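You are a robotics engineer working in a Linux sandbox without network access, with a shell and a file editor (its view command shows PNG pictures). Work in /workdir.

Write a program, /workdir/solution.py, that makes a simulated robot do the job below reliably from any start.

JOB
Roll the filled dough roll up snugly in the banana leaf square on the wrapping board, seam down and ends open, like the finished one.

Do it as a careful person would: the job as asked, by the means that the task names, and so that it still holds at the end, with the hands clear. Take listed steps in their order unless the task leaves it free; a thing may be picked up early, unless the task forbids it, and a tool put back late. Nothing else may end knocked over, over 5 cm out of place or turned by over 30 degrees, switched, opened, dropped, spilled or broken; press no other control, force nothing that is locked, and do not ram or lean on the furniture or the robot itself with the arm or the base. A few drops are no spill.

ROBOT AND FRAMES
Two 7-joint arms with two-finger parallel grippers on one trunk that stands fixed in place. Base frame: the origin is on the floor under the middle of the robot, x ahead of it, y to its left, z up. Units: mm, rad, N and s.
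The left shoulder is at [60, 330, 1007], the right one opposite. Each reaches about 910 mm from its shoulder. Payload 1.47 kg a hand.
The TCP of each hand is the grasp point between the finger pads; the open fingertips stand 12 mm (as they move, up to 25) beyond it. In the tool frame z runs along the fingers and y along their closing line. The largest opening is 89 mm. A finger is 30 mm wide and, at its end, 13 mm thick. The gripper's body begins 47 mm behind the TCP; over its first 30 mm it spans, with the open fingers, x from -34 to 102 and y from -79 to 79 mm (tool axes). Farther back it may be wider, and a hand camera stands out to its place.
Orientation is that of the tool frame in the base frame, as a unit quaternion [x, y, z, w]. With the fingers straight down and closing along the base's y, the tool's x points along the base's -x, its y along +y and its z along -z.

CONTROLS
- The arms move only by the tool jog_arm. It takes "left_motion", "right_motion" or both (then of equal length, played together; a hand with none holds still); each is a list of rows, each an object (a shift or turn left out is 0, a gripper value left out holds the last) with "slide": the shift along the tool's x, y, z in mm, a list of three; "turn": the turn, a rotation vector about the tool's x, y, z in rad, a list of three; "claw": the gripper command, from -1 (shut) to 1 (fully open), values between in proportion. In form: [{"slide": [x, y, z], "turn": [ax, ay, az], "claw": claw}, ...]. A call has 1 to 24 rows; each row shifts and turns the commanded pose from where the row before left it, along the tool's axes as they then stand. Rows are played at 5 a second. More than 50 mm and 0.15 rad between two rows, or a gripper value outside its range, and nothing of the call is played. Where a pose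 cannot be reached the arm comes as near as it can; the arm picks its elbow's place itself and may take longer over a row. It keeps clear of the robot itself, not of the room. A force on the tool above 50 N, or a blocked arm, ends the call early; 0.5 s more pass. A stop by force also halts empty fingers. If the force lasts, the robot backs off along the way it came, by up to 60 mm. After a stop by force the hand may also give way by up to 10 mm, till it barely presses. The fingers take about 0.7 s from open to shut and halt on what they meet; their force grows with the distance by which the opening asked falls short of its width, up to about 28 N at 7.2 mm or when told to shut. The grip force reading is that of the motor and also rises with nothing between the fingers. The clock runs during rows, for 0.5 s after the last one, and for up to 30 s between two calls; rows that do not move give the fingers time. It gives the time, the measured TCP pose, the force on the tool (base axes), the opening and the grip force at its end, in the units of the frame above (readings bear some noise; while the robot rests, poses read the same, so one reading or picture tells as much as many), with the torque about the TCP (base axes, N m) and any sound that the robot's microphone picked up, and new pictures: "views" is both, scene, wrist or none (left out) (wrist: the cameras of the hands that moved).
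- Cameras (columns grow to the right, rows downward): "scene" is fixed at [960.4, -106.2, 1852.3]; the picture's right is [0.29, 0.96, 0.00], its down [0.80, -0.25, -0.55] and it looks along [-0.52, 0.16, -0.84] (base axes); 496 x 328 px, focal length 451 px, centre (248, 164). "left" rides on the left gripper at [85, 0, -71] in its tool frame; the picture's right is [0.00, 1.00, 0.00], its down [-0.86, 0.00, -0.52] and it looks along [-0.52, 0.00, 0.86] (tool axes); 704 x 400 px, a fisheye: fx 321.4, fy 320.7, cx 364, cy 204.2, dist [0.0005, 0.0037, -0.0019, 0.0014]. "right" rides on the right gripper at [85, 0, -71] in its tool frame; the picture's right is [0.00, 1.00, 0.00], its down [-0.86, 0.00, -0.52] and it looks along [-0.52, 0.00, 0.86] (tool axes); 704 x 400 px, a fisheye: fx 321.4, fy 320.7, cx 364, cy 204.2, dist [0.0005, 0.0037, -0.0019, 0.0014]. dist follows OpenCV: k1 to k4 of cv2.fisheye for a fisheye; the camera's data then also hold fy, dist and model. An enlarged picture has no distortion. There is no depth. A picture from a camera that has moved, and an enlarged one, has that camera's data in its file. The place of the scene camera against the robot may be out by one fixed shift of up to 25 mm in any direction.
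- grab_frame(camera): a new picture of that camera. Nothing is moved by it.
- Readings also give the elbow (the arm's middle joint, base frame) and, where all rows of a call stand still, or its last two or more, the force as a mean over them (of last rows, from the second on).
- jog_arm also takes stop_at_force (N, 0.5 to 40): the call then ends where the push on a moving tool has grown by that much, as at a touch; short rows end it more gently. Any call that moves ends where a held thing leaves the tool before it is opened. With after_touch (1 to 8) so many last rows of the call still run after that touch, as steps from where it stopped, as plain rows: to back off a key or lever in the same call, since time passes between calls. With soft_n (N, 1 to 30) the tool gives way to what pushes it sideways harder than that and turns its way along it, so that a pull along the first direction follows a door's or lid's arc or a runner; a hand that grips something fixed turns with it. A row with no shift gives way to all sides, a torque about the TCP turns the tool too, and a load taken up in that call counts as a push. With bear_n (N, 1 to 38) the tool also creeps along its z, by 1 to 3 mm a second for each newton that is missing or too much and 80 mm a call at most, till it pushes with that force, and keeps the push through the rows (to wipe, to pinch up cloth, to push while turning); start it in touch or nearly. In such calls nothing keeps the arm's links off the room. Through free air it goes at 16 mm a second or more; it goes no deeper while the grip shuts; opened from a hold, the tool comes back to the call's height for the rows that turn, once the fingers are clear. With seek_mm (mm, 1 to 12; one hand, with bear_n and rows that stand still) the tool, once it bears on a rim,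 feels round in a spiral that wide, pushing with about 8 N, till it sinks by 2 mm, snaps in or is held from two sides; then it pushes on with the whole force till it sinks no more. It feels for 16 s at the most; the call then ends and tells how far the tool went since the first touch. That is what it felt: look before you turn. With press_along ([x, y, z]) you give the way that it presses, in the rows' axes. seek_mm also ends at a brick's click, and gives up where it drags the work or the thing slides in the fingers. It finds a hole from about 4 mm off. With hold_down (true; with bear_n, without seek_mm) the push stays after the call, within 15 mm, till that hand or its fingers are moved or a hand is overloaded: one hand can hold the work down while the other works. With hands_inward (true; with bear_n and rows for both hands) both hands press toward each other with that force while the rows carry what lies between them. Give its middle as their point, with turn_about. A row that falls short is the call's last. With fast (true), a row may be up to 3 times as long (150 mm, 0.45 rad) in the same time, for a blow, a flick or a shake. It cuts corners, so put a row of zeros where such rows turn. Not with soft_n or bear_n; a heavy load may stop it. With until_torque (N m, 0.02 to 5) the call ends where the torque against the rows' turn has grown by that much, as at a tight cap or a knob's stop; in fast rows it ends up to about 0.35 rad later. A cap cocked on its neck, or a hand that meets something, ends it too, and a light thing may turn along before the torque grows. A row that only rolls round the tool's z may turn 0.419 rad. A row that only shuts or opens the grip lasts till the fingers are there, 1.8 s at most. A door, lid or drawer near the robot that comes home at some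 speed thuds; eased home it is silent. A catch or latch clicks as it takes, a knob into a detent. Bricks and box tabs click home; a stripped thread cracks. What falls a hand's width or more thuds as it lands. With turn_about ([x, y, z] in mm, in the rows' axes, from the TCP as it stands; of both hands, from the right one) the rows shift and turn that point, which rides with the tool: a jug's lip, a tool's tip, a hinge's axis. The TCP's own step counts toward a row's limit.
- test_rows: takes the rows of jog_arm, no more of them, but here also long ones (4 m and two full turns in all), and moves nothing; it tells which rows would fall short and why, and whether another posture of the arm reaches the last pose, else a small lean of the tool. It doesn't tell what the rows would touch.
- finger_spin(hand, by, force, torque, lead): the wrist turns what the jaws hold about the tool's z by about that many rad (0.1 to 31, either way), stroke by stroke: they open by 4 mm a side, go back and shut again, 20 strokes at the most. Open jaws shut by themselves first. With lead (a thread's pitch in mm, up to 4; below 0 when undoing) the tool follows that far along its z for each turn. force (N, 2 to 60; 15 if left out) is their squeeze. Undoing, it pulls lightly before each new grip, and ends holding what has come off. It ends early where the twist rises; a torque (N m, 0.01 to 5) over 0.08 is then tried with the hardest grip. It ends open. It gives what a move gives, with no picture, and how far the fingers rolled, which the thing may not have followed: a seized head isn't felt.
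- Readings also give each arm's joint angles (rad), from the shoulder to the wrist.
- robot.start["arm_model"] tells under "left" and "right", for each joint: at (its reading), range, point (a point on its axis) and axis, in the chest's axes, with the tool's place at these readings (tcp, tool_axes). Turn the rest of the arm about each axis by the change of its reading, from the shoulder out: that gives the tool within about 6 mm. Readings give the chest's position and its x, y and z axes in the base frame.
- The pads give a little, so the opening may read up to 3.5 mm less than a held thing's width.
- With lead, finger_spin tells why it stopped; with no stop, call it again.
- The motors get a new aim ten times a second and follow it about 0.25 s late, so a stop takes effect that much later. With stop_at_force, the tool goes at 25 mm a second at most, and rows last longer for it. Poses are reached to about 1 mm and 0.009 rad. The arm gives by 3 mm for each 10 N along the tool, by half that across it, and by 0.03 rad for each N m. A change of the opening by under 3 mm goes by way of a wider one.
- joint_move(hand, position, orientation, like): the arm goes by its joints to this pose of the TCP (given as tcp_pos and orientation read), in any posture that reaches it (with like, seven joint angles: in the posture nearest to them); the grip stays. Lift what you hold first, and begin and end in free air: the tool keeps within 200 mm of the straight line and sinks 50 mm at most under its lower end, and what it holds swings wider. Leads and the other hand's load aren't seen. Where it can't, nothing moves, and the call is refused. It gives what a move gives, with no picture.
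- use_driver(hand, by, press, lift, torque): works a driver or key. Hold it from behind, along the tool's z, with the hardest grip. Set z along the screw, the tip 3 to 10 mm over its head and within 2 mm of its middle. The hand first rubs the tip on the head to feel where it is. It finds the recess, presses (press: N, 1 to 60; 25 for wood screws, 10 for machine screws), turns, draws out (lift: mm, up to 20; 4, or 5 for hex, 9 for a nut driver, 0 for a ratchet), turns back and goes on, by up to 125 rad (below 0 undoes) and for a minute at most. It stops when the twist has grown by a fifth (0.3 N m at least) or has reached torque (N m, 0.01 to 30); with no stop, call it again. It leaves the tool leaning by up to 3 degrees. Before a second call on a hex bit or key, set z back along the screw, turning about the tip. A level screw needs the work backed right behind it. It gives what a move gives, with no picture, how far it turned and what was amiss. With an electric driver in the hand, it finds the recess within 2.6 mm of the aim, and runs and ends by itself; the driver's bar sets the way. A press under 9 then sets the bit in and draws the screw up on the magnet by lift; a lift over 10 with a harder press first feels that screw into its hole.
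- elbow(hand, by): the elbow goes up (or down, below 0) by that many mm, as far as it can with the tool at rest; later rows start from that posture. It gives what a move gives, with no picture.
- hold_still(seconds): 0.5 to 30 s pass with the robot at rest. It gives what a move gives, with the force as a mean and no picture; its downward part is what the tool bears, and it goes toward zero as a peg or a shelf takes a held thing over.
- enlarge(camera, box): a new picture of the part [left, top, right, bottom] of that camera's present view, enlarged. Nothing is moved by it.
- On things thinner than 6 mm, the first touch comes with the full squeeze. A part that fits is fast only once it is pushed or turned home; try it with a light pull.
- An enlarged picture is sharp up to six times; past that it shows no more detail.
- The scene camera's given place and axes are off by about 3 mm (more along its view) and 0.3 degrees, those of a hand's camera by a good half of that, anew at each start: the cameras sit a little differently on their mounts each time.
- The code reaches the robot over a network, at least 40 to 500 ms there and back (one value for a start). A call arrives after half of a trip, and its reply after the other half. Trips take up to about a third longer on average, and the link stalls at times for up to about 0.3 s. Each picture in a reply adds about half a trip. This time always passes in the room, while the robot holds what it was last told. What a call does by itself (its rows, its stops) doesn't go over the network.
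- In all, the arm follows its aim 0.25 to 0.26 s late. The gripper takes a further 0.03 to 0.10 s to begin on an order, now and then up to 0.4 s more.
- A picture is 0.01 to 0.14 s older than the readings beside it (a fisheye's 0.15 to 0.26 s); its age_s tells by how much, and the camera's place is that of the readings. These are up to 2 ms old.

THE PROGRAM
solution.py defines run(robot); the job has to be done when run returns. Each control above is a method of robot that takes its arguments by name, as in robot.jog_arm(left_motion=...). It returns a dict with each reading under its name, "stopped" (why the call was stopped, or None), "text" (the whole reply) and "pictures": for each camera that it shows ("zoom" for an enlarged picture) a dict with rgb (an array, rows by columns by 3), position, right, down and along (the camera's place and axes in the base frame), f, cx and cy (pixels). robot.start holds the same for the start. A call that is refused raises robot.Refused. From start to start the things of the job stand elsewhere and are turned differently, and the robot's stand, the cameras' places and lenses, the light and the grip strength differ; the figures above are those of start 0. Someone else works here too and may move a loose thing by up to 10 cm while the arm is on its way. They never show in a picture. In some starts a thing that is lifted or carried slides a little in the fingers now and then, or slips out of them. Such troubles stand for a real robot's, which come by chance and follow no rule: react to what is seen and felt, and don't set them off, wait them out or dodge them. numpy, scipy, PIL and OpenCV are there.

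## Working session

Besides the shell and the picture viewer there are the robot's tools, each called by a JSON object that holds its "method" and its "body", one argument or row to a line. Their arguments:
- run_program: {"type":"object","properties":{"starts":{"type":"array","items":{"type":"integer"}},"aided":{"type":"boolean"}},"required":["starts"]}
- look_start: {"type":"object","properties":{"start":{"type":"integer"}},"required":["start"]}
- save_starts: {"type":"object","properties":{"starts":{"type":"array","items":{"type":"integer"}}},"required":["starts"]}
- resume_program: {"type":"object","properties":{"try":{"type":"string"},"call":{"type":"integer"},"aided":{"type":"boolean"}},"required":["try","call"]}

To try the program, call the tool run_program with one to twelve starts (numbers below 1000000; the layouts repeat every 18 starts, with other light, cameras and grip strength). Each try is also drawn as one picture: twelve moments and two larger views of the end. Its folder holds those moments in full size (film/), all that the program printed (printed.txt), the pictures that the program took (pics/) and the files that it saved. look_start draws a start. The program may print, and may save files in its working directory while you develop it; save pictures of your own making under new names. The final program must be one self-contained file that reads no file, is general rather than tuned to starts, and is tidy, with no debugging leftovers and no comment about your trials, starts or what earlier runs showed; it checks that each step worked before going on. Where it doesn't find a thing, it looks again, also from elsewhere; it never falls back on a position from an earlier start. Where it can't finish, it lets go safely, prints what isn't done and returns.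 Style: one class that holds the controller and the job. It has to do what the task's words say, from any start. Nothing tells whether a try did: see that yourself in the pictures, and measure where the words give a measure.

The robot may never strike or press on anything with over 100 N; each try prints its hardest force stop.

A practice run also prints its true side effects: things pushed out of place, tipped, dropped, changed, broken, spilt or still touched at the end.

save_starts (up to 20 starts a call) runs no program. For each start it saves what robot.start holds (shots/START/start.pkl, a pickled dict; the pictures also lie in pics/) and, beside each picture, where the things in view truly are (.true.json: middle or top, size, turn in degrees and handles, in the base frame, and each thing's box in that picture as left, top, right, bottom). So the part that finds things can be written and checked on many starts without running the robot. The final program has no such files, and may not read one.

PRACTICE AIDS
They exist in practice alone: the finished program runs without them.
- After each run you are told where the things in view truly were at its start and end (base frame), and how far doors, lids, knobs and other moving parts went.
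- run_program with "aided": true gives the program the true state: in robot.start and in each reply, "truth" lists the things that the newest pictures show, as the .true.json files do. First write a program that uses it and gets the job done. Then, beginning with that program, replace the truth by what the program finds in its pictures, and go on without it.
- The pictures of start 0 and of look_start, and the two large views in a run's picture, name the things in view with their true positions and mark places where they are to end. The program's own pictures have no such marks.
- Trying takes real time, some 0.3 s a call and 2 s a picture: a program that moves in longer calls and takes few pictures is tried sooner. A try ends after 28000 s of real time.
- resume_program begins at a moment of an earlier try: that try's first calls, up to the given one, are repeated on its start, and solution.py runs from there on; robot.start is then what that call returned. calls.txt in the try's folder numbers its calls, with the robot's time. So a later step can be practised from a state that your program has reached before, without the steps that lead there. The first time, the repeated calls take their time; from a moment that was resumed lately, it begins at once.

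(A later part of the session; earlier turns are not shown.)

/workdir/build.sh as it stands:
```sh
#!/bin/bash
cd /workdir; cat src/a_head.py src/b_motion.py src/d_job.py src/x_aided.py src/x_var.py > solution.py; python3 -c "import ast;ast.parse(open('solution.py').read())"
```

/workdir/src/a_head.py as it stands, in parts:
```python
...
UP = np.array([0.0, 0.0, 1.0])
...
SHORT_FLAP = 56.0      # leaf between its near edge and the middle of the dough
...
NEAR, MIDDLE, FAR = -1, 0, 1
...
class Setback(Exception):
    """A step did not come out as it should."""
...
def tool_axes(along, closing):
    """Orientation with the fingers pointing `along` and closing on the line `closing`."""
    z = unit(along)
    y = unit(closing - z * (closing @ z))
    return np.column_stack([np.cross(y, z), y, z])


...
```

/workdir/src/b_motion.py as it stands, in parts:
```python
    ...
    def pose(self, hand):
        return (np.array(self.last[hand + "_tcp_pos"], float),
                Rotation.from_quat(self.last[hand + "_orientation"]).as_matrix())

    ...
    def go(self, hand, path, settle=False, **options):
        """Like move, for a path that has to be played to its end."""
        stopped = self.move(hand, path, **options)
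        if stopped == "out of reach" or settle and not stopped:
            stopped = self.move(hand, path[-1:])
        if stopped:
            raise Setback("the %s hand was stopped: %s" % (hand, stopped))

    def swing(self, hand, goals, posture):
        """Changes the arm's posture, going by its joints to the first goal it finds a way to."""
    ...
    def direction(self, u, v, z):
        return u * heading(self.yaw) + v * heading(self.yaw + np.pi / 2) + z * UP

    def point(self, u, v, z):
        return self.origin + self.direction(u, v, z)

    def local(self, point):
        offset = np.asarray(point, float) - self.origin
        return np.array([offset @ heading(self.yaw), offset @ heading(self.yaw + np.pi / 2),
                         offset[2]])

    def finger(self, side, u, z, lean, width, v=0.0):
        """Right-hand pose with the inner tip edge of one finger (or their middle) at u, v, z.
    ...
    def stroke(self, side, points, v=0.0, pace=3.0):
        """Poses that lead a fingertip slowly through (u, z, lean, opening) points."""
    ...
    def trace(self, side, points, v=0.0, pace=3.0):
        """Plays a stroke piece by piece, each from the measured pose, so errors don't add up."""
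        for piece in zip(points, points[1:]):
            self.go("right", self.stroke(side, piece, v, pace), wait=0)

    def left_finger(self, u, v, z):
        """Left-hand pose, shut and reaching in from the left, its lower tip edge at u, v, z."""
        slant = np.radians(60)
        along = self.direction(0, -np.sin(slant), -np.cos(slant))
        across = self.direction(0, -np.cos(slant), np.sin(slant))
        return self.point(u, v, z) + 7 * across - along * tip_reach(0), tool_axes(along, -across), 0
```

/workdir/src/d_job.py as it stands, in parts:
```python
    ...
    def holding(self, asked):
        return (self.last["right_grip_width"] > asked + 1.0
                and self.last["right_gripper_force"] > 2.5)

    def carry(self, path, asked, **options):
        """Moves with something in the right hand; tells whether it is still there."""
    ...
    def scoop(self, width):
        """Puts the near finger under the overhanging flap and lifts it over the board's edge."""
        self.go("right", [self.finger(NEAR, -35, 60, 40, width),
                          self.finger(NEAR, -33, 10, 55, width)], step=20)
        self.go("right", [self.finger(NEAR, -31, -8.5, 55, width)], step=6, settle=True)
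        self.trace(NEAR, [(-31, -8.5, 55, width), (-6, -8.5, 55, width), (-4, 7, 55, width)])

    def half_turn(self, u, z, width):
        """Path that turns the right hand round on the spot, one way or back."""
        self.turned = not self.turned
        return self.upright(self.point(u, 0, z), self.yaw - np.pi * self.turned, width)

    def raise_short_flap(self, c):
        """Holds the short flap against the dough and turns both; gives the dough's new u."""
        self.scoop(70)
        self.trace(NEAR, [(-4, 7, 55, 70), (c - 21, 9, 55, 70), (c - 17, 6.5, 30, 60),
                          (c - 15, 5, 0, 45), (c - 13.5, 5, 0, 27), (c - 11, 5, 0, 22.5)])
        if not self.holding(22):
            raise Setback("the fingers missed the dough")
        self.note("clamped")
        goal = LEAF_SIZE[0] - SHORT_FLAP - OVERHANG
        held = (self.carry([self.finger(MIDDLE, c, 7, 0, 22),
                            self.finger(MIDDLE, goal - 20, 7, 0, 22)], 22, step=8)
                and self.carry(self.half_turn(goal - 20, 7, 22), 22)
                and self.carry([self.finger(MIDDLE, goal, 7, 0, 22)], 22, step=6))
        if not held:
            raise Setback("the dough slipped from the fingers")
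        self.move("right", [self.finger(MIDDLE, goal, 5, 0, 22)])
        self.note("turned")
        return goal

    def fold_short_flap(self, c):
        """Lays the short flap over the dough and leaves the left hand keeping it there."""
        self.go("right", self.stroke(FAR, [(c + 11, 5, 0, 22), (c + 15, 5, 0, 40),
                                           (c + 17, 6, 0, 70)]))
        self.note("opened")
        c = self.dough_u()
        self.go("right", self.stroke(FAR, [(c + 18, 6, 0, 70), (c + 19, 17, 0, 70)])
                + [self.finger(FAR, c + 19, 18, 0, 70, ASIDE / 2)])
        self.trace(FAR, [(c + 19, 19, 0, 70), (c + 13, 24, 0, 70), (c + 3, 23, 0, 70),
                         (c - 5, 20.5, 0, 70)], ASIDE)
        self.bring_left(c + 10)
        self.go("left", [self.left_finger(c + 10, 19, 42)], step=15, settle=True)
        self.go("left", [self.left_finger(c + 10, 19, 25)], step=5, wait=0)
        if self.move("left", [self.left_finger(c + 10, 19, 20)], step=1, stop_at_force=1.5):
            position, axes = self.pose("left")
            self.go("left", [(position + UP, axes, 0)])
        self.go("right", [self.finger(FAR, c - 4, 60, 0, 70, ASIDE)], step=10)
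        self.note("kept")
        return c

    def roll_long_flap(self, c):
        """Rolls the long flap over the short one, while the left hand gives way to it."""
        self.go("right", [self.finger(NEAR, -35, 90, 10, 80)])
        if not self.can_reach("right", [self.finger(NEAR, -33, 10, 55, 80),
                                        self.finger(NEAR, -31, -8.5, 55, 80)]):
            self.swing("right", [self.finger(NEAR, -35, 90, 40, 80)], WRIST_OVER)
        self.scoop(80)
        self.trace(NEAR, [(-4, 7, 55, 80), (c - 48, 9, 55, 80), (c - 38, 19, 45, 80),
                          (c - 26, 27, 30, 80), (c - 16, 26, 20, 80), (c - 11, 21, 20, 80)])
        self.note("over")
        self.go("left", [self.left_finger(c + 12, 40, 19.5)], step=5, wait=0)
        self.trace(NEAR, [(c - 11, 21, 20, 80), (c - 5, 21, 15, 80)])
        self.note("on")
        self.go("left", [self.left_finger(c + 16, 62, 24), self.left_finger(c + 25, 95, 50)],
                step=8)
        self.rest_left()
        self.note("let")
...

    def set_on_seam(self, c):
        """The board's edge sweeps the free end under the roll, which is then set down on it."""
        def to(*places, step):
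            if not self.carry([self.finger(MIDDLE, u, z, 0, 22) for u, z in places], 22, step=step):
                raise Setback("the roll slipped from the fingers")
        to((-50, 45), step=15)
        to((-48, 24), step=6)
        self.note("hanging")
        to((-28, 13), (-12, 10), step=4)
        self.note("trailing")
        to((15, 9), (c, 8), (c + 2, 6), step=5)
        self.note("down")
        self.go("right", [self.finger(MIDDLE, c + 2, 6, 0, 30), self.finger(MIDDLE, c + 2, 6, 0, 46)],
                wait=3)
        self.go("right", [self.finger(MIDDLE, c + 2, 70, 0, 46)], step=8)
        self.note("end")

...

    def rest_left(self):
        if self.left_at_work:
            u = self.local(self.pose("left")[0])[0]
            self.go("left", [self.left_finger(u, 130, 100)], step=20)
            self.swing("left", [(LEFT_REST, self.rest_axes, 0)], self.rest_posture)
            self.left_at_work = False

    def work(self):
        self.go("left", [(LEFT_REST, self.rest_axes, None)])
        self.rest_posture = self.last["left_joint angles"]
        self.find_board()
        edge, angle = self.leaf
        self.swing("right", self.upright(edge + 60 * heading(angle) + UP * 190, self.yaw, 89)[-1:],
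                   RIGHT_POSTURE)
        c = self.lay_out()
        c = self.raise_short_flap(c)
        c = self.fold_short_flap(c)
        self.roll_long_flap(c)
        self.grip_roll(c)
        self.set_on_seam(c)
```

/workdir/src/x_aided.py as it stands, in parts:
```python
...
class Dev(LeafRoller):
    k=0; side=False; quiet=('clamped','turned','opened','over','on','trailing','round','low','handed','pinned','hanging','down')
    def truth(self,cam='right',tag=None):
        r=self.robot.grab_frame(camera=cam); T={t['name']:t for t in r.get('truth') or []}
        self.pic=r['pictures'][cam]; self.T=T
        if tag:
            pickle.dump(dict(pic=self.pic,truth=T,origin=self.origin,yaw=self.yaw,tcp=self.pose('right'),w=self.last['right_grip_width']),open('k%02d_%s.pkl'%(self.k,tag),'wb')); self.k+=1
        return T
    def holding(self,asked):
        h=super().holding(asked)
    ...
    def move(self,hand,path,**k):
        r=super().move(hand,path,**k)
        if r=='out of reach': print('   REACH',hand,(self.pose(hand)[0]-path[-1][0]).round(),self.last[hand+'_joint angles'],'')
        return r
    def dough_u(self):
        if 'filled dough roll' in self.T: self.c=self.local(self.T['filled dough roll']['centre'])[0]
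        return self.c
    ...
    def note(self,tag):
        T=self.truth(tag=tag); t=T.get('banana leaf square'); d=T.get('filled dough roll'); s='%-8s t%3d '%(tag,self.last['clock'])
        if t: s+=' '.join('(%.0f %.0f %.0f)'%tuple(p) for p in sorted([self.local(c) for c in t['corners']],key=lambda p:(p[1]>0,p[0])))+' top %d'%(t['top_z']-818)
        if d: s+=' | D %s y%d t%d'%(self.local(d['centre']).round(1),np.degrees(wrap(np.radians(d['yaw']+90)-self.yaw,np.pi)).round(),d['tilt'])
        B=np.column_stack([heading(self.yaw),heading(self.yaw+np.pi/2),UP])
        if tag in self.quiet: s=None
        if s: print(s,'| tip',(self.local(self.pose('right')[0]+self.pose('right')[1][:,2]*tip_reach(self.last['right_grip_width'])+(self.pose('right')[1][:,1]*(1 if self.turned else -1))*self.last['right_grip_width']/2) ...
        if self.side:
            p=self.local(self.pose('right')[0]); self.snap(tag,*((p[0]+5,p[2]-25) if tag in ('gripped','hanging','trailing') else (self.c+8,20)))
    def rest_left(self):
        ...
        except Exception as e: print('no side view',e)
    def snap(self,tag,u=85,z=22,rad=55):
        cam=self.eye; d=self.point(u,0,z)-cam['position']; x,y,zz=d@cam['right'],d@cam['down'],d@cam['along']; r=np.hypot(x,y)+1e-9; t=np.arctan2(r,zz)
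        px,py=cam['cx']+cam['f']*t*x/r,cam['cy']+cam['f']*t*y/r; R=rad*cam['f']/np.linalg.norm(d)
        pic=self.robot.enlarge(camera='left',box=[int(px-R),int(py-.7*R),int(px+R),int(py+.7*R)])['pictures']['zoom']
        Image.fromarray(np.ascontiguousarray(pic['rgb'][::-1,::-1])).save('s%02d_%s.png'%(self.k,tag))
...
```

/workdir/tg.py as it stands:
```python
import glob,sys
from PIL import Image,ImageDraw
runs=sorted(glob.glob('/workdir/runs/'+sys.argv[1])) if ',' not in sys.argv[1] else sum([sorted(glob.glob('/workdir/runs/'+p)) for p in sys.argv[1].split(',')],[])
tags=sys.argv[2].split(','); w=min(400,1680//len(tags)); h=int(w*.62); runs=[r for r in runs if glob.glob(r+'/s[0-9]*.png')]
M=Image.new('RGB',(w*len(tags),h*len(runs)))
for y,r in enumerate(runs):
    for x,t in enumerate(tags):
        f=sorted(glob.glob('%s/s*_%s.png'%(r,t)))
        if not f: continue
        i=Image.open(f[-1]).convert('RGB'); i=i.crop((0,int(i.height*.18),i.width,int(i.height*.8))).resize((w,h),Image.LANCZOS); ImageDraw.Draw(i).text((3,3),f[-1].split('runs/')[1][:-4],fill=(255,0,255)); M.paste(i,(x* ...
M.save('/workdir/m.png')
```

{"method": "run_program", "body": {
  "starts": [1,3,6,12,10,17,7,0],
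  "aided": true
}}

```text
start 1: the program ran to its end; ended at 208 s after 125 calls; force stops 0; side effects: none; picture: runs/048_start1/film.png
truly, at the start (base frame, mm): banana leaf square middle [646.0, 17.0, 818.0]; filled dough roll middle [462.0, 147.0, 813.0], turned 34.0 degrees; blue saucer middle [463.0, 186.0, 808.0], turned 139.0 degrees; wrapping board middle [648.0, 19.0, 809.0], turned -41.0 degrees; starch tub lid middle [728.0, 233.0, 897.0], turned 135.0 degrees; steel mixing bowl middle [651.0, 438.0, 845.0], turned 135.0 degrees; starch tub middle [728.0, 233.0, 850.0], turned 135.0 degrees; finished leaf roll middle [817.0, -166.0, 815.0], turned -53.0 degrees; white saucer middle [817.0, -166.0, 808.0], turned 135.0 degrees
truly, at the end (base frame, mm): banana leaf square middle [641.0, 12.0, 826.0]; filled dough roll middle [627.0, -1.0, 827.0], turned -42.0 degrees; wrapping board middle [648.0, 19.0, 809.0], turned -41.0 degrees; blue saucer middle [463.0, 182.0, 808.0], turned 139.0 degrees; starch tub lid middle [728.0, 233.0, 897.0], turned 135.0 degrees; starch tub middle [728.0, 233.0, 850.0], turned 135.0 degrees; finished leaf roll middle [817.0, -166.0, 815.0], turned -53.0 degrees; white saucer middle [817.0, -166.0, 808.0], turned 135.0 degrees; steel mixing bowl middle [651.0, 438.0, 845.0], turned 135.0 degrees; bean tub lid middle [824.0, 350.0, 897.0], turned 135.0 degrees; bean tub middle [824.0, 350.0, 850.0], turned 135.0 degrees
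variant {'SHORT_FLAP': 52, 'SQUEEZE': 27}
survey leaf [16.8  0.2  0. ] -0.2 dough [65.  26.9  9. ] 8
survey leaf [16.6 -0.5  0. ] 0.5 dough [69.5  0.4  9. ] 1
survey leaf [-18.8  -0.2   0. ] -0.1 dough [34.  0.  9.] 0
kept     t139 (-24 -53 -1) (89 -61 10) (-15 62 0) (93 54 7) top 32 | D [76.5 -1.5  9. ] y0 t2 | tip [ 4.  -8.  60.5] w 70.2 Fz 0.3 -0.5
let      t175 (55 -59 9) (127 -64 6) (61 56 11) (133 50 12) top 21 | D [77.2 -0.9  9. ] y0 t3 | tip [72.5 -0.3 21. ] w 80.3 Fz 0.5 -0.2
squashed t201 (64 -57 3) (132 -61 0) (65 57 8) (133 60 7) top 19 | D [80.9  1.   9. ] y1 t4 | tip [64.2  0.5  5.4] w 27.0 Fz -1.0 -0.4
   hold? False 22 24.8 0.1 stopped in row 15 (right hand): the held thing left the tool; the commanded pose is now the measured one t 207.2
SETBACK the fingers missed the roll
fail     t207 (51 -57 4) (119 -59 2) (50 58 9) (118 61 10) top 18 | D [66.1  2.7  9. ] y-1 t1 | tip [65.1  0.5 29.3] w 24.8 Fz 0.9 0.2

start 3: the program ran to its end; ended at 193 s after 124 calls; force stops 0; side effects: none; picture: runs/048_start3/film.png
truly, at the start (base frame, mm): banana leaf square middle [662.0, -61.0, 818.0]; filled dough roll middle [514.0, 119.0, 813.0], turned 112.0 degrees; blue saucer middle [489.0, 130.0, 808.0], turned 115.0 degrees; wrapping board middle [664.0, -59.0, 809.0], turned -44.0 degrees; starch tub lid middle [728.0, 163.0, 897.0], turned 135.0 degrees
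truly, at the end (base frame, mm): banana leaf square middle [631.0, -86.0, 828.0]; filled dough roll middle [644.0, -75.0, 827.0], turned -42.0 degrees; wrapping board middle [664.0, -59.0, 809.0], turned -44.0 degrees; blue saucer middle [489.0, 130.0, 808.0], turned 115.0 degrees; starch tub lid middle [728.0, 163.0, 897.0], turned 135.0 degrees; starch tub middle [728.0, 163.0, 850.0], turned 135.0 degrees; finished leaf roll middle [817.0, -237.0, 815.0], turned -53.0 degrees; white saucer middle [817.0, -237.0, 808.0], turned 135.0 degrees; steel mixing bowl middle [651.0, 368.0, 845.0], turned 135.0 degrees; bean tub lid middle [824.0, 279.0, 897.0], turned 135.0 degrees; bean tub middle [824.0, 279.0, 850.0], turned 135.0 degrees
variant {'SHORT_FLAP': 55, 'SQUEEZE': 27}
survey leaf [17.2 -0.1  0. ] 0.1 dough [72.4  1.8  9. ] 1
survey leaf [-19.7   3.1   0. ] -0.9 dough [35.7  3.9  9. ] 0
kept     t107 (-24 -58 -3) (85 -58 8) (-23 58 -2) (88 57 4) top 33 | D [73.1  0.1  9. ] y1 t2 | tip [-2.2 -8.2 58.4] w 70.0 Fz -0.3 0.3
let      t139 (52 -58 7) (126 -57 2) (53 57 7) (126 56 7) top 21 | D [73.1  0.1  9. ] y1 t2 | tip [67.7 -0.8 20.5] w 80.3 Fz 0.0 0.1
squashed t162 (59 -59 7) (131 -58 0) (59 56 7) (130 56 5) top 18 | D [77.4 -1.4  9. ] y1 t2 | tip [61.2 -0.   7.3] w 26.2 Fz 0.9 -0.5
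gripped  t168 (58 -58 51) (95 -60 4) (59 58 51) (102 55 3) top 63 | D [71.7 -1.3 51. ] y0 t40 | tip [58.7 -0.  44.2] w 25.3 Fz -0.3 -0.5
end      t191 (-5 -56 -2) (87 -57 8) (-7 59 -2) (100 58 3) top 33 | D [69.6 -0.6  9. ] y2 t6 | tip [53.3 -0.3 71.7] w 46.0 Fz 0.4 -0.2

start 6: the program ran to its end; ended at 202 s after 132 calls; force stops 0; side effects: none; picture: runs/048_start6/film.png
truly, at the start (base frame, mm): banana leaf square middle [628.0, -74.0, 818.0]; filled dough roll middle [356.0, 176.0, 808.0], turned -162.0 degrees; blue saucer middle [435.0, 74.0, 808.0], turned 135.0 degrees; wrapping board middle [630.0, -72.0, 809.0], turned -47.0 degrees; starch tub lid middle [693.0, 127.0, 897.0], turned 135.0 degrees; steel mixing bowl middle [615.0, 332.0, 845.0], turned 135.0 degrees; starch tub middle [693.0, 127.0, 850.0], turned 135.0 degrees; finished leaf roll middle [781.0, -272.0, 815.0], turned -53.0 degrees; white saucer middle [781.0, -272.0, 808.0], turned 135.0 degrees
truly, at the end (base frame, mm): banana leaf square middle [614.0, -91.0, 834.0]; filled dough roll middle [616.0, -85.0, 827.0], turned 134.0 degrees; wrapping board middle [630.0, -72.0, 809.0], turned -47.0 degrees; blue saucer middle [435.0, 74.0, 808.0], turned 135.0 degrees; starch tub lid middle [693.0, 127.0, 897.0], turned 135.0 degrees; starch tub middle [693.0, 127.0, 850.0], turned 135.0 degrees; finished leaf roll middle [781.0, -272.0, 815.0], turned -53.0 degrees; white saucer middle [781.0, -272.0, 808.0], turned 135.0 degrees; steel mixing bowl middle [615.0, 332.0, 845.0], turned 135.0 degrees; bean tub lid middle [788.0, 244.0, 897.0], turned 135.0 degrees; bean tub middle [788.0, 244.0, 850.0], turned 135.0 degrees
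variant {'SHORT_FLAP': 58, 'SQUEEZE': 27}
   hold? False 22 22.1 0.1 None t 20.6
The dough is not in the hand; looking for it again.
   hold? False 22 21.6 0.0 stopped in row 10 (right hand): the held thing left the tool; the commanded pose is now the measured one t 48.3
The dough is not in the hand; looking for it again.
survey leaf [17.   0.1  0. ] -0.0 dough [68.6 27.4  9. ] -6
survey leaf [17.2  0.1  0. ] -0.2 dough [75.2 -0.7  9. ] 0
survey leaf [-19.8   0.2   0. ] -0.0 dough [38.4 -0.6  9. ] 0
kept     t142 (-17 -63 -1) (82 -60 4) (-20 53 -1) (82 55 9) top 30 | D [68.9 -1.1  9. ] y0 t7 | tip [-3.4 -8.2 60. ] w 69.6 Fz 0.3 -0.1
let      t173 (48 -60 10) (105 -61 14) (49 55 10) (104 55 7) top 22 | D [71.7 -1.   9. ] y-1 t6 | tip [65.  -0.1 20.9] w 79.6 Fz -0.8 -1.4
squashed t196 (53 -60 10) (97 -60 13) (51 55 14) (97 54 10) top 27 | D [78.7  0.7  9. ] y1 t5 | tip [57.   0.5  5.8] w 25.9 Fz 0.3 0.2
   hold? False 22 21.4 0.0 None t 201.8
SETBACK the fingers missed the roll
fail     t201 (50 -60 13) (95 -60 21) (46 54 13) (92 56 20) top 29 | D [75.9  0.6  9. ] y1 t7 | tip [59.2 -0.1 45. ] w 21.4 Fz 0.6 0.4

start 12: the program ran to its end; ended at 170 s after 108 calls; force stops 0; side effects: none; picture: runs/048_start12/film.png
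truly, at the start (base frame, mm): banana leaf square middle [590.0, -64.0, 818.0]; filled dough roll middle [419.0, 151.0, 813.0], turned -136.0 degrees; steel mixing bowl middle [580.0, 368.0, 845.0], turned 135.0 degrees; starch tub lid middle [658.0, 163.0, 897.0], turned 135.0 degrees; starch tub middle [658.0, 163.0, 850.0], turned 135.0 degrees; blue saucer middle [388.0, 143.0, 808.0], turned 127.0 degrees; bean tub lid middle [753.0, 279.0, 897.0], turned 135.0 degrees; bean tub middle [753.0, 279.0, 850.0], turned 135.0 degrees; soup spoon middle [725.0, 456.0, 809.0], turned 139.0 degrees; wrapping board middle [592.0, -61.0, 809.0], turned -43.0 degrees
truly, at the end (base frame, mm): banana leaf square middle [571.0, -86.0, 835.0]; filled dough roll middle [576.0, -77.0, 827.0], turned 137.0 degrees; wrapping board middle [592.0, -61.0, 809.0], turned -43.0 degrees; blue saucer middle [388.0, 143.0, 808.0], turned 127.0 degrees; finished leaf roll middle [746.0, -237.0, 815.0], turned -53.0 degrees; white saucer middle [746.0, -237.0, 808.0], turned 135.0 degrees; starch tub lid middle [658.0, 163.0, 897.0], turned 135.0 degrees; starch tub middle [658.0, 163.0, 850.0], turned 135.0 degrees; steel mixing bowl middle [580.0, 368.0, 845.0], turned 135.0 degrees; bean tub lid middle [753.0, 279.0, 897.0], turned 135.0 degrees; bean tub middle [753.0, 279.0, 850.0], turned 135.0 degrees
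variant {'SHORT_FLAP': 61, 'SQUEEZE': 27}
survey leaf [17.  -0.5  0. ] -0.2 dough [76.6 -0.8  9. ] 1
survey leaf [-19.6   1.9   0. ] -0.4 dough [39.8  0.5  9. ] 1
kept     t108 (-24 -54 -2) (77 -61 7) (-18 61 -1) (81 54 4) top 30 | D [64.6 -0.2  9. ] y-1 t9 | tip [-6.7 -8.4 60.5] w 70.6 Fz 0.4 0.9
let      t142 (50 -59 13) (107 -55 15) (43 55 7) (99 60 9) top 23 | D [68.8 -0.3  9. ] y2 t7 | tip [62.4  0.6 21. ] w 80.6 Fz -0.2 -0.9
squashed t164 (48 -58 12) (89 -60 11) (47 56 17) (89 58 14) top 28 | D [75.2  0.2  9. ] y0 t6 | tip [54.   0.2  6.1] w 26.0 Fz 0.2 0.3
   hold? False 22 21.3 0.0 None t 169.5
SETBACK the fingers missed the roll
fail     t169 (36 -59 21) (87 -60 11) (40 57 20) (87 55 8) top 38 | D [72.4  0.3  9. ] y0 t7 | tip [56.  -0.4 45.3] w 21.3 Fz -0.9 0.2

start 10: the program ran to its end; ended at 156 s after 108 calls; force stops 0; side effects: none; picture: runs/048_start10/film.png
truly, at the start (base frame, mm): banana leaf square middle [435.0, -150.0, 818.0]; filled dough roll middle [384.0, 150.0, 813.0], turned 57.0 degrees; wrapping board middle [438.0, -150.0, 809.0], turned -106.0 degrees; blue saucer middle [406.0, 137.0, 808.0], turned 89.0 degrees; finished leaf roll middle [410.0, -395.0, 815.0], turned -98.0 degrees; starch tub lid middle [630.0, -50.0, 897.0], turned 90.0 degrees; white saucer middle [410.0, -395.0, 808.0], turned 90.0 degrees; starch tub middle [630.0, -50.0, 850.0], turned 90.0 degrees
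truly, at the end (base frame, mm): banana leaf square middle [422.0, -145.0, 830.0]; filled dough roll middle [416.0, -141.0, 827.0], turned -107.0 degrees; wrapping board middle [438.0, -150.0, 809.0], turned -106.0 degrees; blue saucer middle [406.0, 137.0, 808.0], turned 89.0 degrees; starch tub lid middle [630.0, -50.0, 897.0], turned 90.0 degrees; starch tub middle [630.0, -50.0, 850.0], turned 90.0 degrees; finished leaf roll middle [410.0, -395.0, 815.0], turned -98.0 degrees; white saucer middle [410.0, -395.0, 808.0], turned 90.0 degrees; bean tub lid middle [780.0, -35.0, 897.0], turned 90.0 degrees; bean tub middle [780.0, -35.0, 850.0], turned 90.0 degrees
variant {'SHORT_FLAP': 52, 'SQUEEZE': 25.5}
survey leaf [17. -0.  0.] -0.3 dough [69.  -0.2  9. ] 0
survey leaf [-19.6  -0.7   0. ] 0.6 dough [32.6 -0.2  9. ] 1
kept     t 97 (-20 -55 -1) (92 -60 10) (-15 60 0) (93 55 8) top 33 | D [78.2  0.6  9. ] y2 t1 | tip [ 5.4 -7.  60.7] w 69.6 Fz -0.2 0.5
let      t130 (63 -58 11) (128 -56 16) (60 57 11) (123 58 3) top 29 | D [79.2  0.9  9. ] y3 t0 | tip [73.6 -0.5 21.4] w 79.7 Fz 0.6 -0.7
squashed t150 (61 -58 10) (123 -55 0) (61 57 11) (118 60 1) top 23 | D [80.2  1.1  9. ] y0 t1 | tip [66.2 -0.7  5.5] w 24.0 Fz 0.4 -0.1
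   hold? False 22 22.5 0.1 stopped in row 16 (right hand): the held thing left the tool; the commanded pose is now the measured one t 155.5
SETBACK the fingers missed the roll
fail     t155 (53 -56 13) (112 -57 1) (56 59 15) (115 58 0) top 27 | D [71.4  2.8  9. ] y-1 t1 | tip [66.2  0.3 35.3] w 22.5 Fz 0.8 0.0

start 17: the program ran to its end; ended at 178 s after 133 calls; force stops 0; side effects: none; picture: runs/048_start17/film.png
truly, at the start (base frame, mm): banana leaf square middle [532.0, -34.0, 818.0]; filled dough roll middle [369.0, 200.0, 813.0], turned -43.0 degrees; wrapping board middle [534.0, -32.0, 809.0], turned -45.0 degrees; blue saucer middle [369.0, 200.0, 808.0], turned 137.0 degrees; finished leaf roll middle [710.0, -202.0, 815.0], turned -53.0 degrees; white saucer middle [711.0, -202.0, 808.0], turned 135.0 degrees; starch tub lid middle [622.0, 198.0, 897.0], turned 135.0 degrees; starch tub middle [622.0, 198.0, 850.0], turned 135.0 degrees; steel mixing bowl middle [544.0, 403.0, 845.0], turned 135.0 degrees
truly, at the end (base frame, mm): banana leaf square middle [524.0, -47.0, 830.0]; filled dough roll middle [521.0, -43.0, 827.0], turned 132.0 degrees; wrapping board middle [534.0, -32.0, 809.0], turned -45.0 degrees; blue saucer middle [369.0, 199.0, 808.0], turned 138.0 degrees; finished leaf roll middle [710.0, -202.0, 815.0], turned -53.0 degrees; white saucer middle [711.0, -202.0, 808.0], turned 135.0 degrees; starch tub lid middle [622.0, 198.0, 897.0], turned 135.0 degrees; starch tub middle [622.0, 198.0, 850.0], turned 135.0 degrees; steel mixing bowl middle [544.0, 403.0, 845.0], turned 135.0 degrees; bean tub lid middle [718.0, 315.0, 897.0], turned 135.0 degrees; bean tub middle [718.0, 315.0, 850.0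], turned 135.0 degrees
variant {'SHORT_FLAP': 55, 'SQUEEZE': 25.5}
   hold? False 22 22.3 0.1 stopped in row 13 (right hand): the held thing left the tool; the commanded pose is now the measured one t 20.0
The dough is not in the hand; looking for it again.
survey leaf [15.4 -1.8  0. ] 1.6 dough [80.2 62.9  8. ] -4
   hold? False 22 22.0 0.1 None t 33.8
The dough is not in the hand; looking for it again.
survey leaf [17.2  1.4  0. ] -1.4 dough [78.  31.1  9. ] -8
survey leaf [17.2  0.   0. ] -0.5 dough [71.  0.  9.] 0
survey leaf [-19.4   1.8   0. ] -1.5 dough [34.2  0.   9. ] -1
kept     t123 (-14 -68 0) (92 -59 1) (-24 47 -1) (85 55 10) top 25 | D [71.   1.4  9. ] y-2 t0 | tip [-1.6 -7.2 61.1] w 70.0 Fz 0.3 -0.1
let      t154 (54 -64 10) (108 -66 6) (50 52 12) (113 47 0) top 21 | D [71.7  0.7  9. ] y-1 t2 | tip [68.2 -0.4 21.2] w 79.8 Fz -0.6 0.1
squashed t173 (58 -63 14) (107 -64 9) (58 52 7) (109 51 9) top 26 | D [80.2  0.7  9. ] y-3 t3 | tip [60.6 -0.8  6.2] w 25.3 Fz -0.1 -0.4
   hold? False 22 21.6 0.1 None t 177.8
SETBACK the fingers missed the roll
fail     t177 (55 -62 14) (104 -63 5) (55 53 6) (107 52 11) top 24 | D [78.   1.4  9. ] y-3 t5 | tip [62.3 -0.7 46.2] w 21.6 Fz 0.0 1.0

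start 7: the program ran to its end; ended at 188 s after 141 calls; force stops 0; side effects: none; picture: runs/048_start7/film.png
truly, at the start (base frame, mm): banana leaf square middle [615.0, -92.0, 818.0]; filled dough roll middle [498.0, 108.0, 813.0], turned 114.0 degrees; blue saucer middle [455.0, 86.0, 808.0], turned 137.0 degrees; starch tub lid middle [693.0, 127.0, 897.0], turned 135.0 degrees; steel mixing bowl middle [615.0, 332.0, 845.0], turned 135.0 degrees; wrapping board middle [617.0, -90.0, 809.0], turned -42.0 degrees; starch tub middle [693.0, 127.0, 850.0], turned 135.0 degrees; bean tub lid middle [788.0, 244.0, 897.0], turned 135.0 degrees; bean tub middle [788.0, 244.0, 850.0], turned 135.0 degrees
truly, at the end (base frame, mm): banana leaf square middle [603.0, -104.0, 829.0]; filled dough roll middle [597.0, -110.0, 827.0], turned -41.0 degrees; wrapping board middle [617.0, -90.0, 809.0], turned -42.0 degrees; blue saucer middle [448.0, 84.0, 808.0], turned 136.0 degrees; finished leaf roll middle [781.0, -272.0, 815.0], turned -53.0 degrees; white saucer middle [781.0, -272.0, 808.0], turned 135.0 degrees; starch tub lid middle [693.0, 127.0, 897.0], turned 135.0 degrees; starch tub middle [693.0, 127.0, 850.0], turned 135.0 degrees; steel mixing bowl middle [615.0, 332.0, 845.0], turned 135.0 degrees; bean tub lid middle [788.0, 244.0, 897.0], turned 135.0 degrees; bean tub middle [788.0, 244.0, 850.0], turned 135.0 degrees
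variant {'SHORT_FLAP': 58, 'SQUEEZE': 25.5}
survey leaf [17.7  2.3  0. ] -3.4 dough [78.6 -1.3  9. ] 1
survey leaf [42.5 -5.   0. ] 4.0 dough [75.7 -2.5  9. ] -2
survey leaf [43.4 -4.7  0. ] 5.1 dough [102.2   2.5   9. ] 5
survey leaf [-20.9  -2.8   0. ] -0.8 dough [38.3 -1.3  9. ] 0
kept     t132 (-22 -51 -1) (83 -57 12) (-15 64 0) (89 58 6) top 33 | D [70.9  1.1  9. ] y0 t2 | tip [-1.6 -7.9 61.5] w 69.6 Fz -0.2 -0.7
let      t162 (53 -55 12) (116 -49 13) (50 60 8) (107 66 10) top 24 | D [71.6  0.4  9. ] y0 t2 | tip [67.  -0.3 20.7] w 79.8 Fz -0.7 0.0
squashed t182 (56 -54 7) (113 -54 6) (58 61 12) (112 61 7) top 23 | D [77.3  1.5  9. ] y1 t1 | tip [59.7  0.8  7.1] w 24.7 Fz -0.1 0.0
   hold? False 22 21.3 0.1 stopped in row 15 (right hand): the held thing left the tool; the commanded pose is now the measured one t 187.7
SETBACK the fingers missed the roll
fail     t187 (50 -54 6) (111 -53 0) (52 61 11) (109 61 0) top 22 | D [66.8  2.8  9. ] y1 t6 | tip [61.2 -0.1 32.1] w 21.3 Fz 1.0 0.3

start 0: the program ran to its end; ended at 232 s after 145 calls; force stops 0; side effects: none; picture: runs/048_start0/film.png
truly, at the start (base frame, mm): banana leaf square middle [597.0, 21.0, 818.0]; filled dough roll middle [439.0, 258.0, 813.0], turned -118.0 degrees; blue saucer middle [428.0, 241.0, 808.0], turned 124.0 degrees; starch tub lid middle [658.0, 233.0, 897.0], turned 135.0 degrees; starch tub middle [658.0, 233.0, 850.0], turned 135.0 degrees; steel mixing bowl middle [580.0, 438.0, 845.0], turned 135.0 degrees; wrapping board middle [599.0, 23.0, 809.0], turned -45.0 degrees; bean tub lid middle [753.0, 350.0, 897.0], turned 135.0 degrees
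truly, at the end (base frame, mm): banana leaf square middle [594.0, 6.0, 831.0]; filled dough roll middle [593.0, 9.0, 827.0], turned 135.0 degrees; wrapping board middle [599.0, 23.0, 809.0], turned -45.0 degrees; blue saucer middle [428.0, 241.0, 808.0], turned 124.0 degrees; starch tub lid middle [658.0, 233.0, 897.0], turned 135.0 degrees; starch tub middle [658.0, 233.0, 850.0], turned 135.0 degrees; finished leaf roll middle [746.0, -166.0, 815.0], turned -53.0 degrees; white saucer middle [746.0, -166.0, 808.0], turned 135.0 degrees; steel mixing bowl middle [580.0, 438.0, 845.0], turned 135.0 degrees; bean tub lid middle [753.0, 350.0, 897.0], turned 135.0 degrees; bean tub middle [753.0, 350.0, 850.0], turned 135.0 degrees
variant {'SHORT_FLAP': 55, 'SQUEEZE': 26}
   hold? False 22 22.2 0.0 stopped in row 5 (right hand): the held thing left the tool; the commanded pose is now the measured one t 21.9
The dough is not in the hand; looking for it again.
survey leaf [16.8 -0.4  0. ] 0.5 dough [74.5  2.1  9. ] 0
survey leaf [15.8 -0.7  0. ] 0.8 dough [70.3 -0.7  9. ] 2
survey leaf [-18.3  -4.2   0. ] 2.0 dough [35.6 -2.8  9. ] 3
survey leaf [-21.4  -3.2   0. ] -1.1 dough [32.8 -4.2  9. ] 0
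kept     t167 (-20 -60 -1) (88 -61 10) (-19 56 -1) (87 54 5) top 32 | D [73.8  0.   9. ] y1 t10 | tip [-0.4 -7.3 60.6] w 69.6 Fz 0.0 -1.8
let      t201 (57 -61 11) (118 -61 20) (53 54 11) (116 54 6) top 27 | D [74.5  0.7  9. ] y4 t10 | tip [69.8  0.5 21.2] w 79.6 Fz -0.6 -0.1
squashed t225 (56 -62 11) (116 -59 4) (58 52 6) (113 55 7) top 23 | D [81.6 -2.1  9. ] y1 t6 | tip [61.9 -0.8  6.8] w 24.9 Fz -0.1 -0.3
   hold? False 22 21.4 0.0 None t 231.0
SETBACK the fingers missed the roll
fail     t231 (53 -59 13) (106 -61 5) (58 54 6) (109 54 4) top 26 | D [80.9 -1.4  9. ] y0 t5 | tip [64.1 -0.1 42.8] w 21.4 Fz -0.3 -0.3
```

```bash
cd /workdir; python3 tg.py '048*' let,handed,low,squashed,gripped,fail,end
```

```text
(no output)
```

View /workdir/m.png

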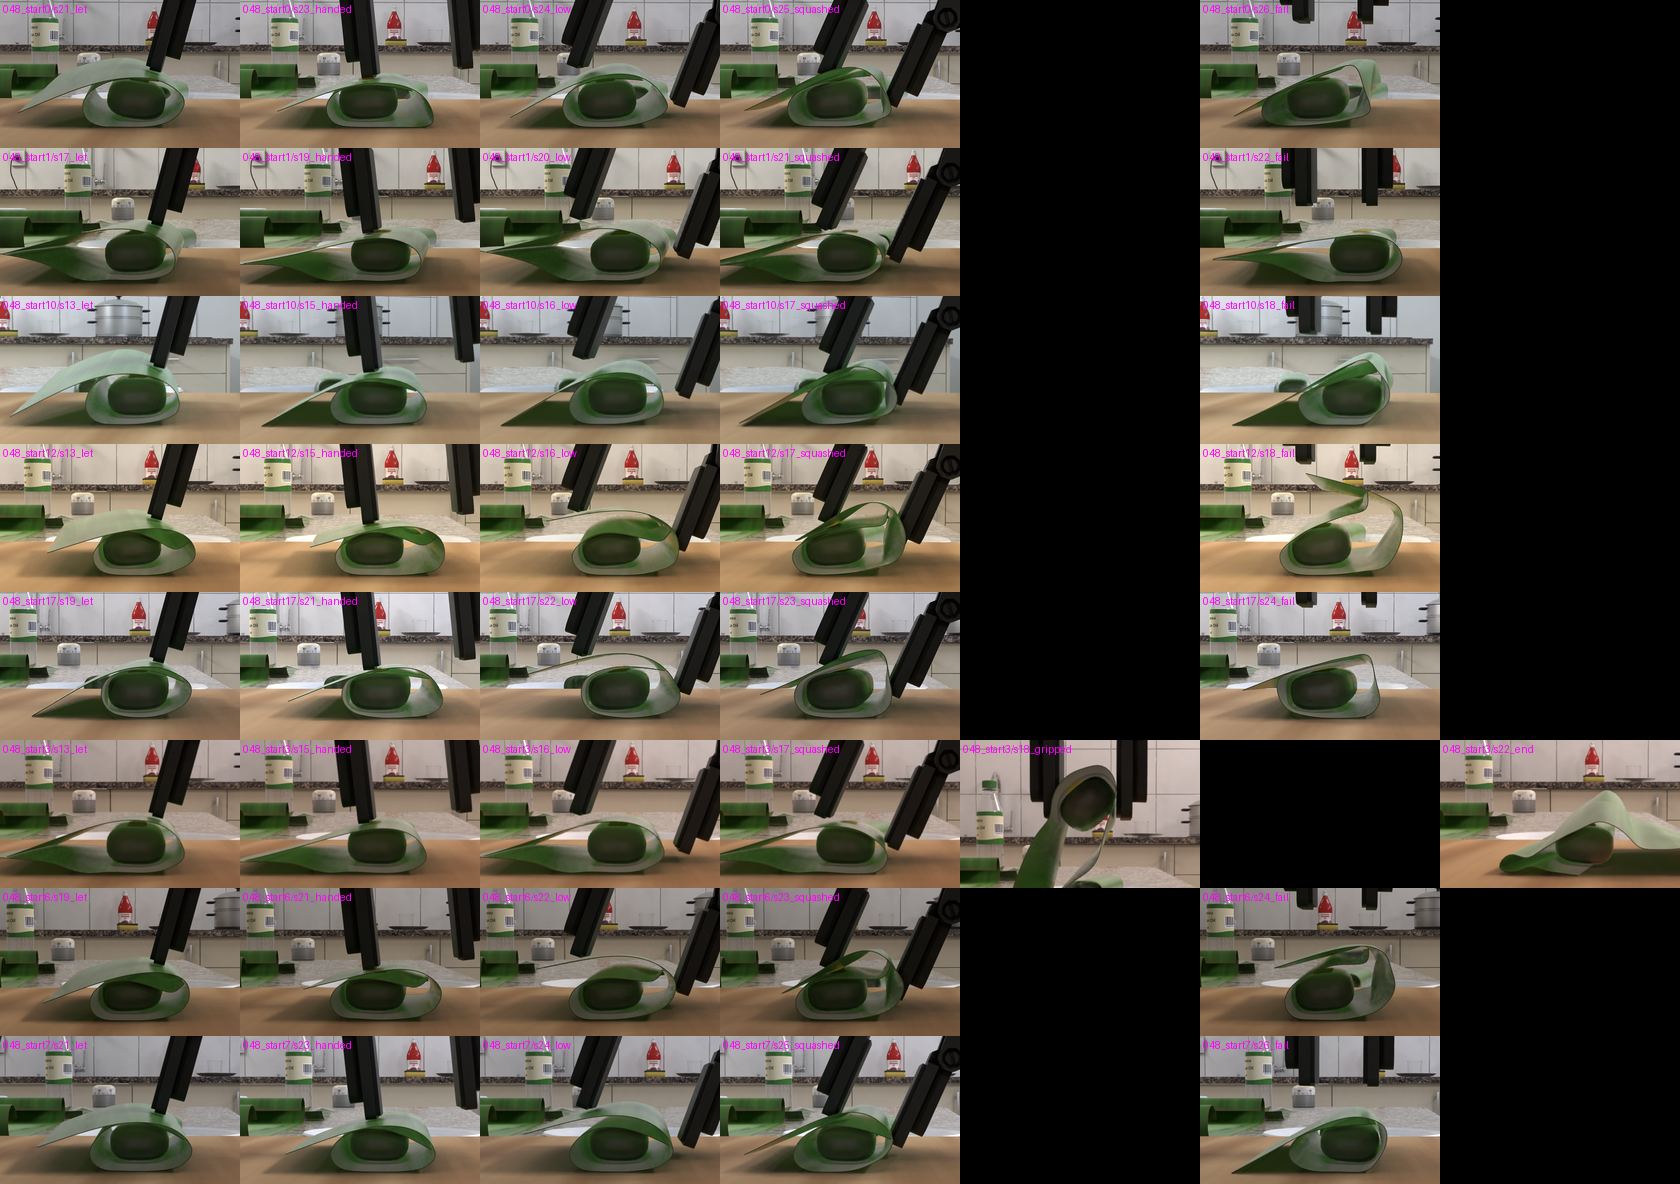

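```bash
cd /workdir && cat km.py; python3 km.py 'runs/048_start[137]' 'k*kept*,k*over*,k*_on*,k*let*' 4 420
```

```text
import sys,glob,pickle,os
from PIL import Image,ImageDraw
run=sys.argv[1]; pat=sys.argv[2] if len(sys.argv)>2 else 'k*.pkl'; cols=int(sys.argv[3]) if len(sys.argv)>3 else 3; w=int(sys.argv[4]) if len(sys.argv)>4 else 520
fs=sorted(sum([glob.glob(r+'/'+p) for r in glob.glob(run) for p in pat.split(',')],[])); ims=[]
for f in fs:
    i=Image.fromarray(pickle.load(open(f,'rb'))['pic']['rgb']); i=i.resize((w,int(i.height*w/i.width)),Image.LANCZOS); ImageDraw.Draw(i).text((3,3),f.split('runs/')[-1][:-4],fill=(255,0,255)); ims.append(i)
h=max(i.height for i in ims); rows=(len(ims)+cols-1)//cols
M=Image.new('RGB',(w*cols,h*rows))
for k,i in enumerate(ims): M.paste(i,((k%cols)*w,(k//cols)*h))
M.save('/workdir/m.png'); print(len(ims))
12
```

View /workdir/m.png

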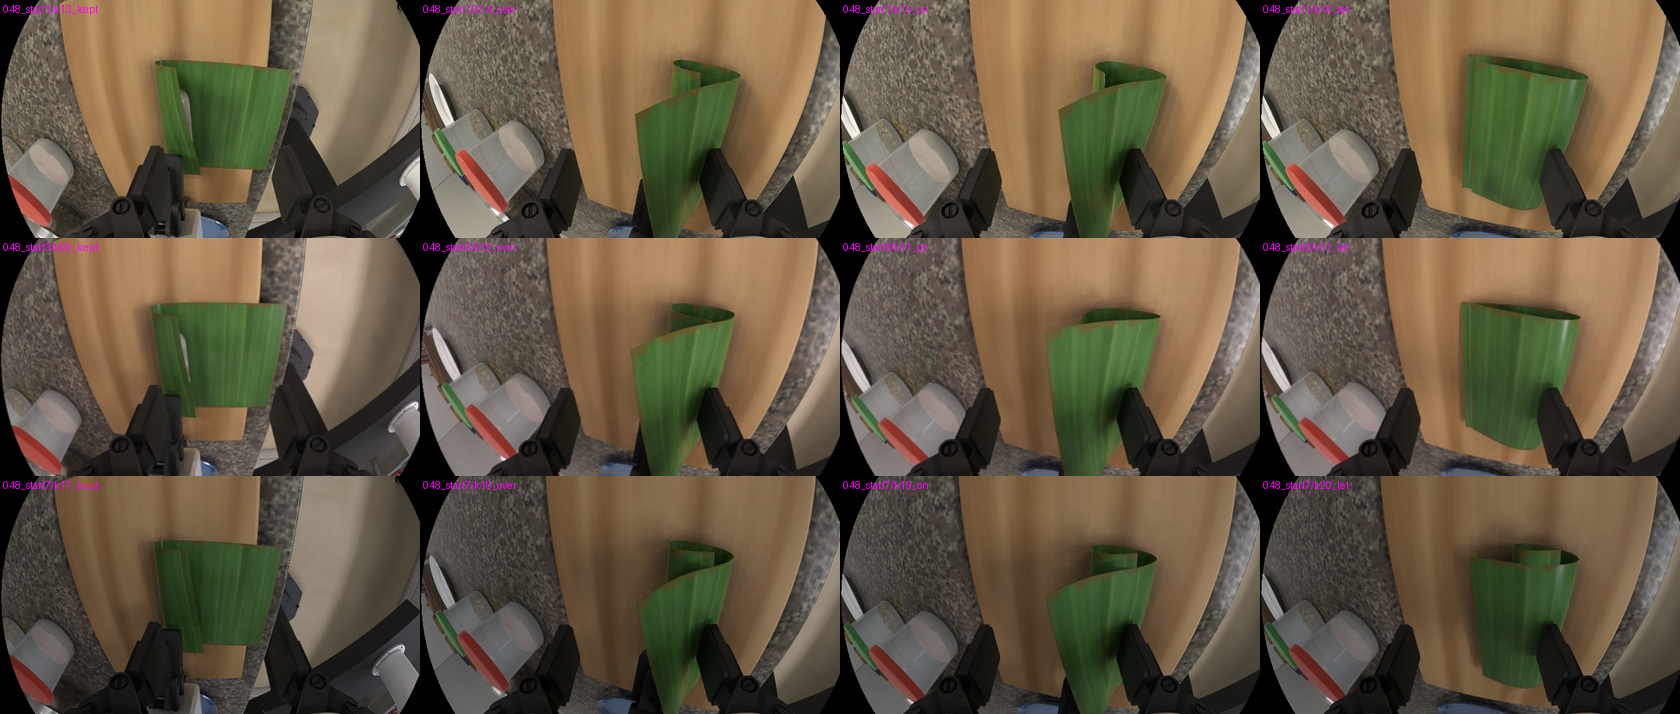

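```bash
cd /workdir && cp src/d_job.py xp/d_job_048.py && python3 - <<'E'
p='src/d_job.py'; s=open(p).read()
a=s.index('        self.move("right", [self.finger(MIDDLE, goal, 5, 0, 22)])'); b=s.index('    def set_on_seam')
s=s[:a]+'''        self.move("right", [self.finger(MIDDLE, goal, 5, 0, 22)])
        self.last = self.robot.hold_still(seconds=8)
        self.note("turned")
        self.go("right", [self.finger(MIDDLE, goal, 5, 0, 30), self.finger(MIDDLE, goal, 5, 0, 50)],
                wait=2)
        self.go("right", [self.finger(MIDDLE, goal, 80, 0, 50)], step=10)
        self.go("right", self.half_turn(goal - 20, 90, 88))
        self.note("creased")
        return self.dough_u()

    def pin(self, side, u, lean, width):
        """Lowers one fingertip till it rests on the roll; gives its height."""
        self.move("right", [self.finger(side, u, 14, lean, width)], step=0.6, wait=0,
                  stop_at_force=1.2)
        sunk = self.pose("right")[0] - self.finger(side, u, 0, lean, width)[0]
        return sunk[2]

    def fold_flaps(self, c):
        """The far finger lays the short flap over the dough, the near one the long flap on it."""
        self.scoop(88)
        self.trace(NEAR, [(-4, 7, 55, 88), (c - 48, 9, 55, 88), (c - 32, 10, 35, 88),
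                          (c - 26, 9, 0, 88)])
        self.note("behind")
        self.trace(NEAR, [(c - 26, 9, 0, 88), (c - 22, 7, 0, 50), (c - 13, 7, 0, 26)])
        self.note("taco")
        self.trace(FAR, [(c + 13, 7, 0, 26), (c + 15, 7, 0, 38), (c + 16, 17, 0, 46),
                         (c + 12, 23, 0, 48), (c + 5, 22, 0, 42), (c + 1, 20, 0, 36)])
        self.note("folded")
        self.trace(FAR, [(c + 1, 20, 0, 36), (c + 1, 20, -8, 22), (c + 1, 19.5, -8, 10)], pace=2)
        self.note("met")
        self.trace(NEAR, [(c - 9, 21, -8, 10), (c - 8, 20, 8, 10)])
        z = self.pin(NEAR, c - 8, 8, 10)
        self.trace(NEAR, [(c - 8, z, 8, 10), (c - 8, z, 25, 40), (c - 8, z, 25, 80)])
        self.note("let")
        self.trace(NEAR, [(c - 8, z, 25, 80), (c - 7, 20, 20, 80), (c + 4, 20, 10, 80)], pace=2)
        self.note("wiped")

    def grip_roll(self, c):
        """While the left hand keeps the top down, the right one wraps the far side and grips."""
        self.bring_left(c)
        self.go("left", [self.left_finger(c, 27, 45)], step=15, settle=True)
        self.go("left", [self.left_finger(c, 27, 24)], step=5, wait=0)
        self.move("left", [self.left_finger(c, 27, 14)], step=0.7, wait=0, stop_at_force=1.2)
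        self.go("right", [self.finger(NEAR, c + 4, 45, 0, 80), self.finger(FAR, c + 23, 40, 0, 50)],
                step=10)
        self.go("right", [self.finger(FAR, c + 23, 22, 0, 50)], step=6, settle=True)
        self.note("plate")
        self.move("right", self.stroke(FAR, [(c + 23, 22, 0, 50), (c + 22, 15, 0, 50), (c + 19, 9.5, 0, 44),
                                             (c + 14.5, 6.5, 0, 32), (c + 11, 6, 0, 22)]), wait=2)
        if not self.holding(22):
            raise Setback("the fingers missed the roll")
        self.go("left", [self.left_finger(c, 75, 50)], step=20, wait=0)
        if not self.carry([self.finger(MIDDLE, c, 45, 0, 22)], 22, step=10):
            raise Setback("the roll slipped from the fingers")
        self.rest_left()
        self.note("gripped")

'''+s[b:]
s=s.replace('''        c = self.fold_short_flap(c)
        self.roll_long_flap(c)
''','''        self.fold_flaps(c)
''')
open(p,'w').write(s)
p='src/x_aided.py'; s=open(p).read()
a=s.index("    def rest_left(self):"); b=s.index("    def snap(")
s=s[:a]+'''    def raise_short_flap(self,c):
        self.c=c; self.watch(); return super().raise_short_flap(c)
    def bring_left(self,u):
        self.side=False; p,R=self.pose('left'); self.go('left',[(p+UP*110,R,0)]); super().bring_left(u)
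    def rest_left(self):
        u=self.local(self.pose('left')[0])[0]
        self.go("left", [self.left_finger(u, 130, 100)], step=20); self.watch()
    def watch(self):
        R=tool_axes(self.direction(0,-np.cos(.6),-np.sin(.6)),self.direction(1,0,0)); p=self.point(60,290,30)-R@np.array([85,0,-71.])
        try:
            self.swing('left',[(p+UP*100,R,0)],(0.134,-0.492,0.185,2.883,-1.185,-0.487,-2.215)); self.go('left',[(p,R,89)],step=25,wait=3); self.side=True
            self.eye=self.robot.grab_frame(camera='left')['pictures']['left']
        except Exception as e: print('no side view',e)
'''+s[b:]
s=s.replace("'hanging','down')","'hanging','down','behind','met','plate')")
s=s.replace("else (self.c+8,20)))","else (self.c+8,35,80) if tag in ('creased','behind','taco') else (self.c+5,22)))")
open(p,'w').write(s)
E
cat > src/x_var.py <<'E'
VARIANTS={s:dict(SHORT_FLAP=a) for s,a in {1:52,3:54,12:56,10:52,7:54,8:58}.items()}
E
./build.sh
```

```text
(no output)
```

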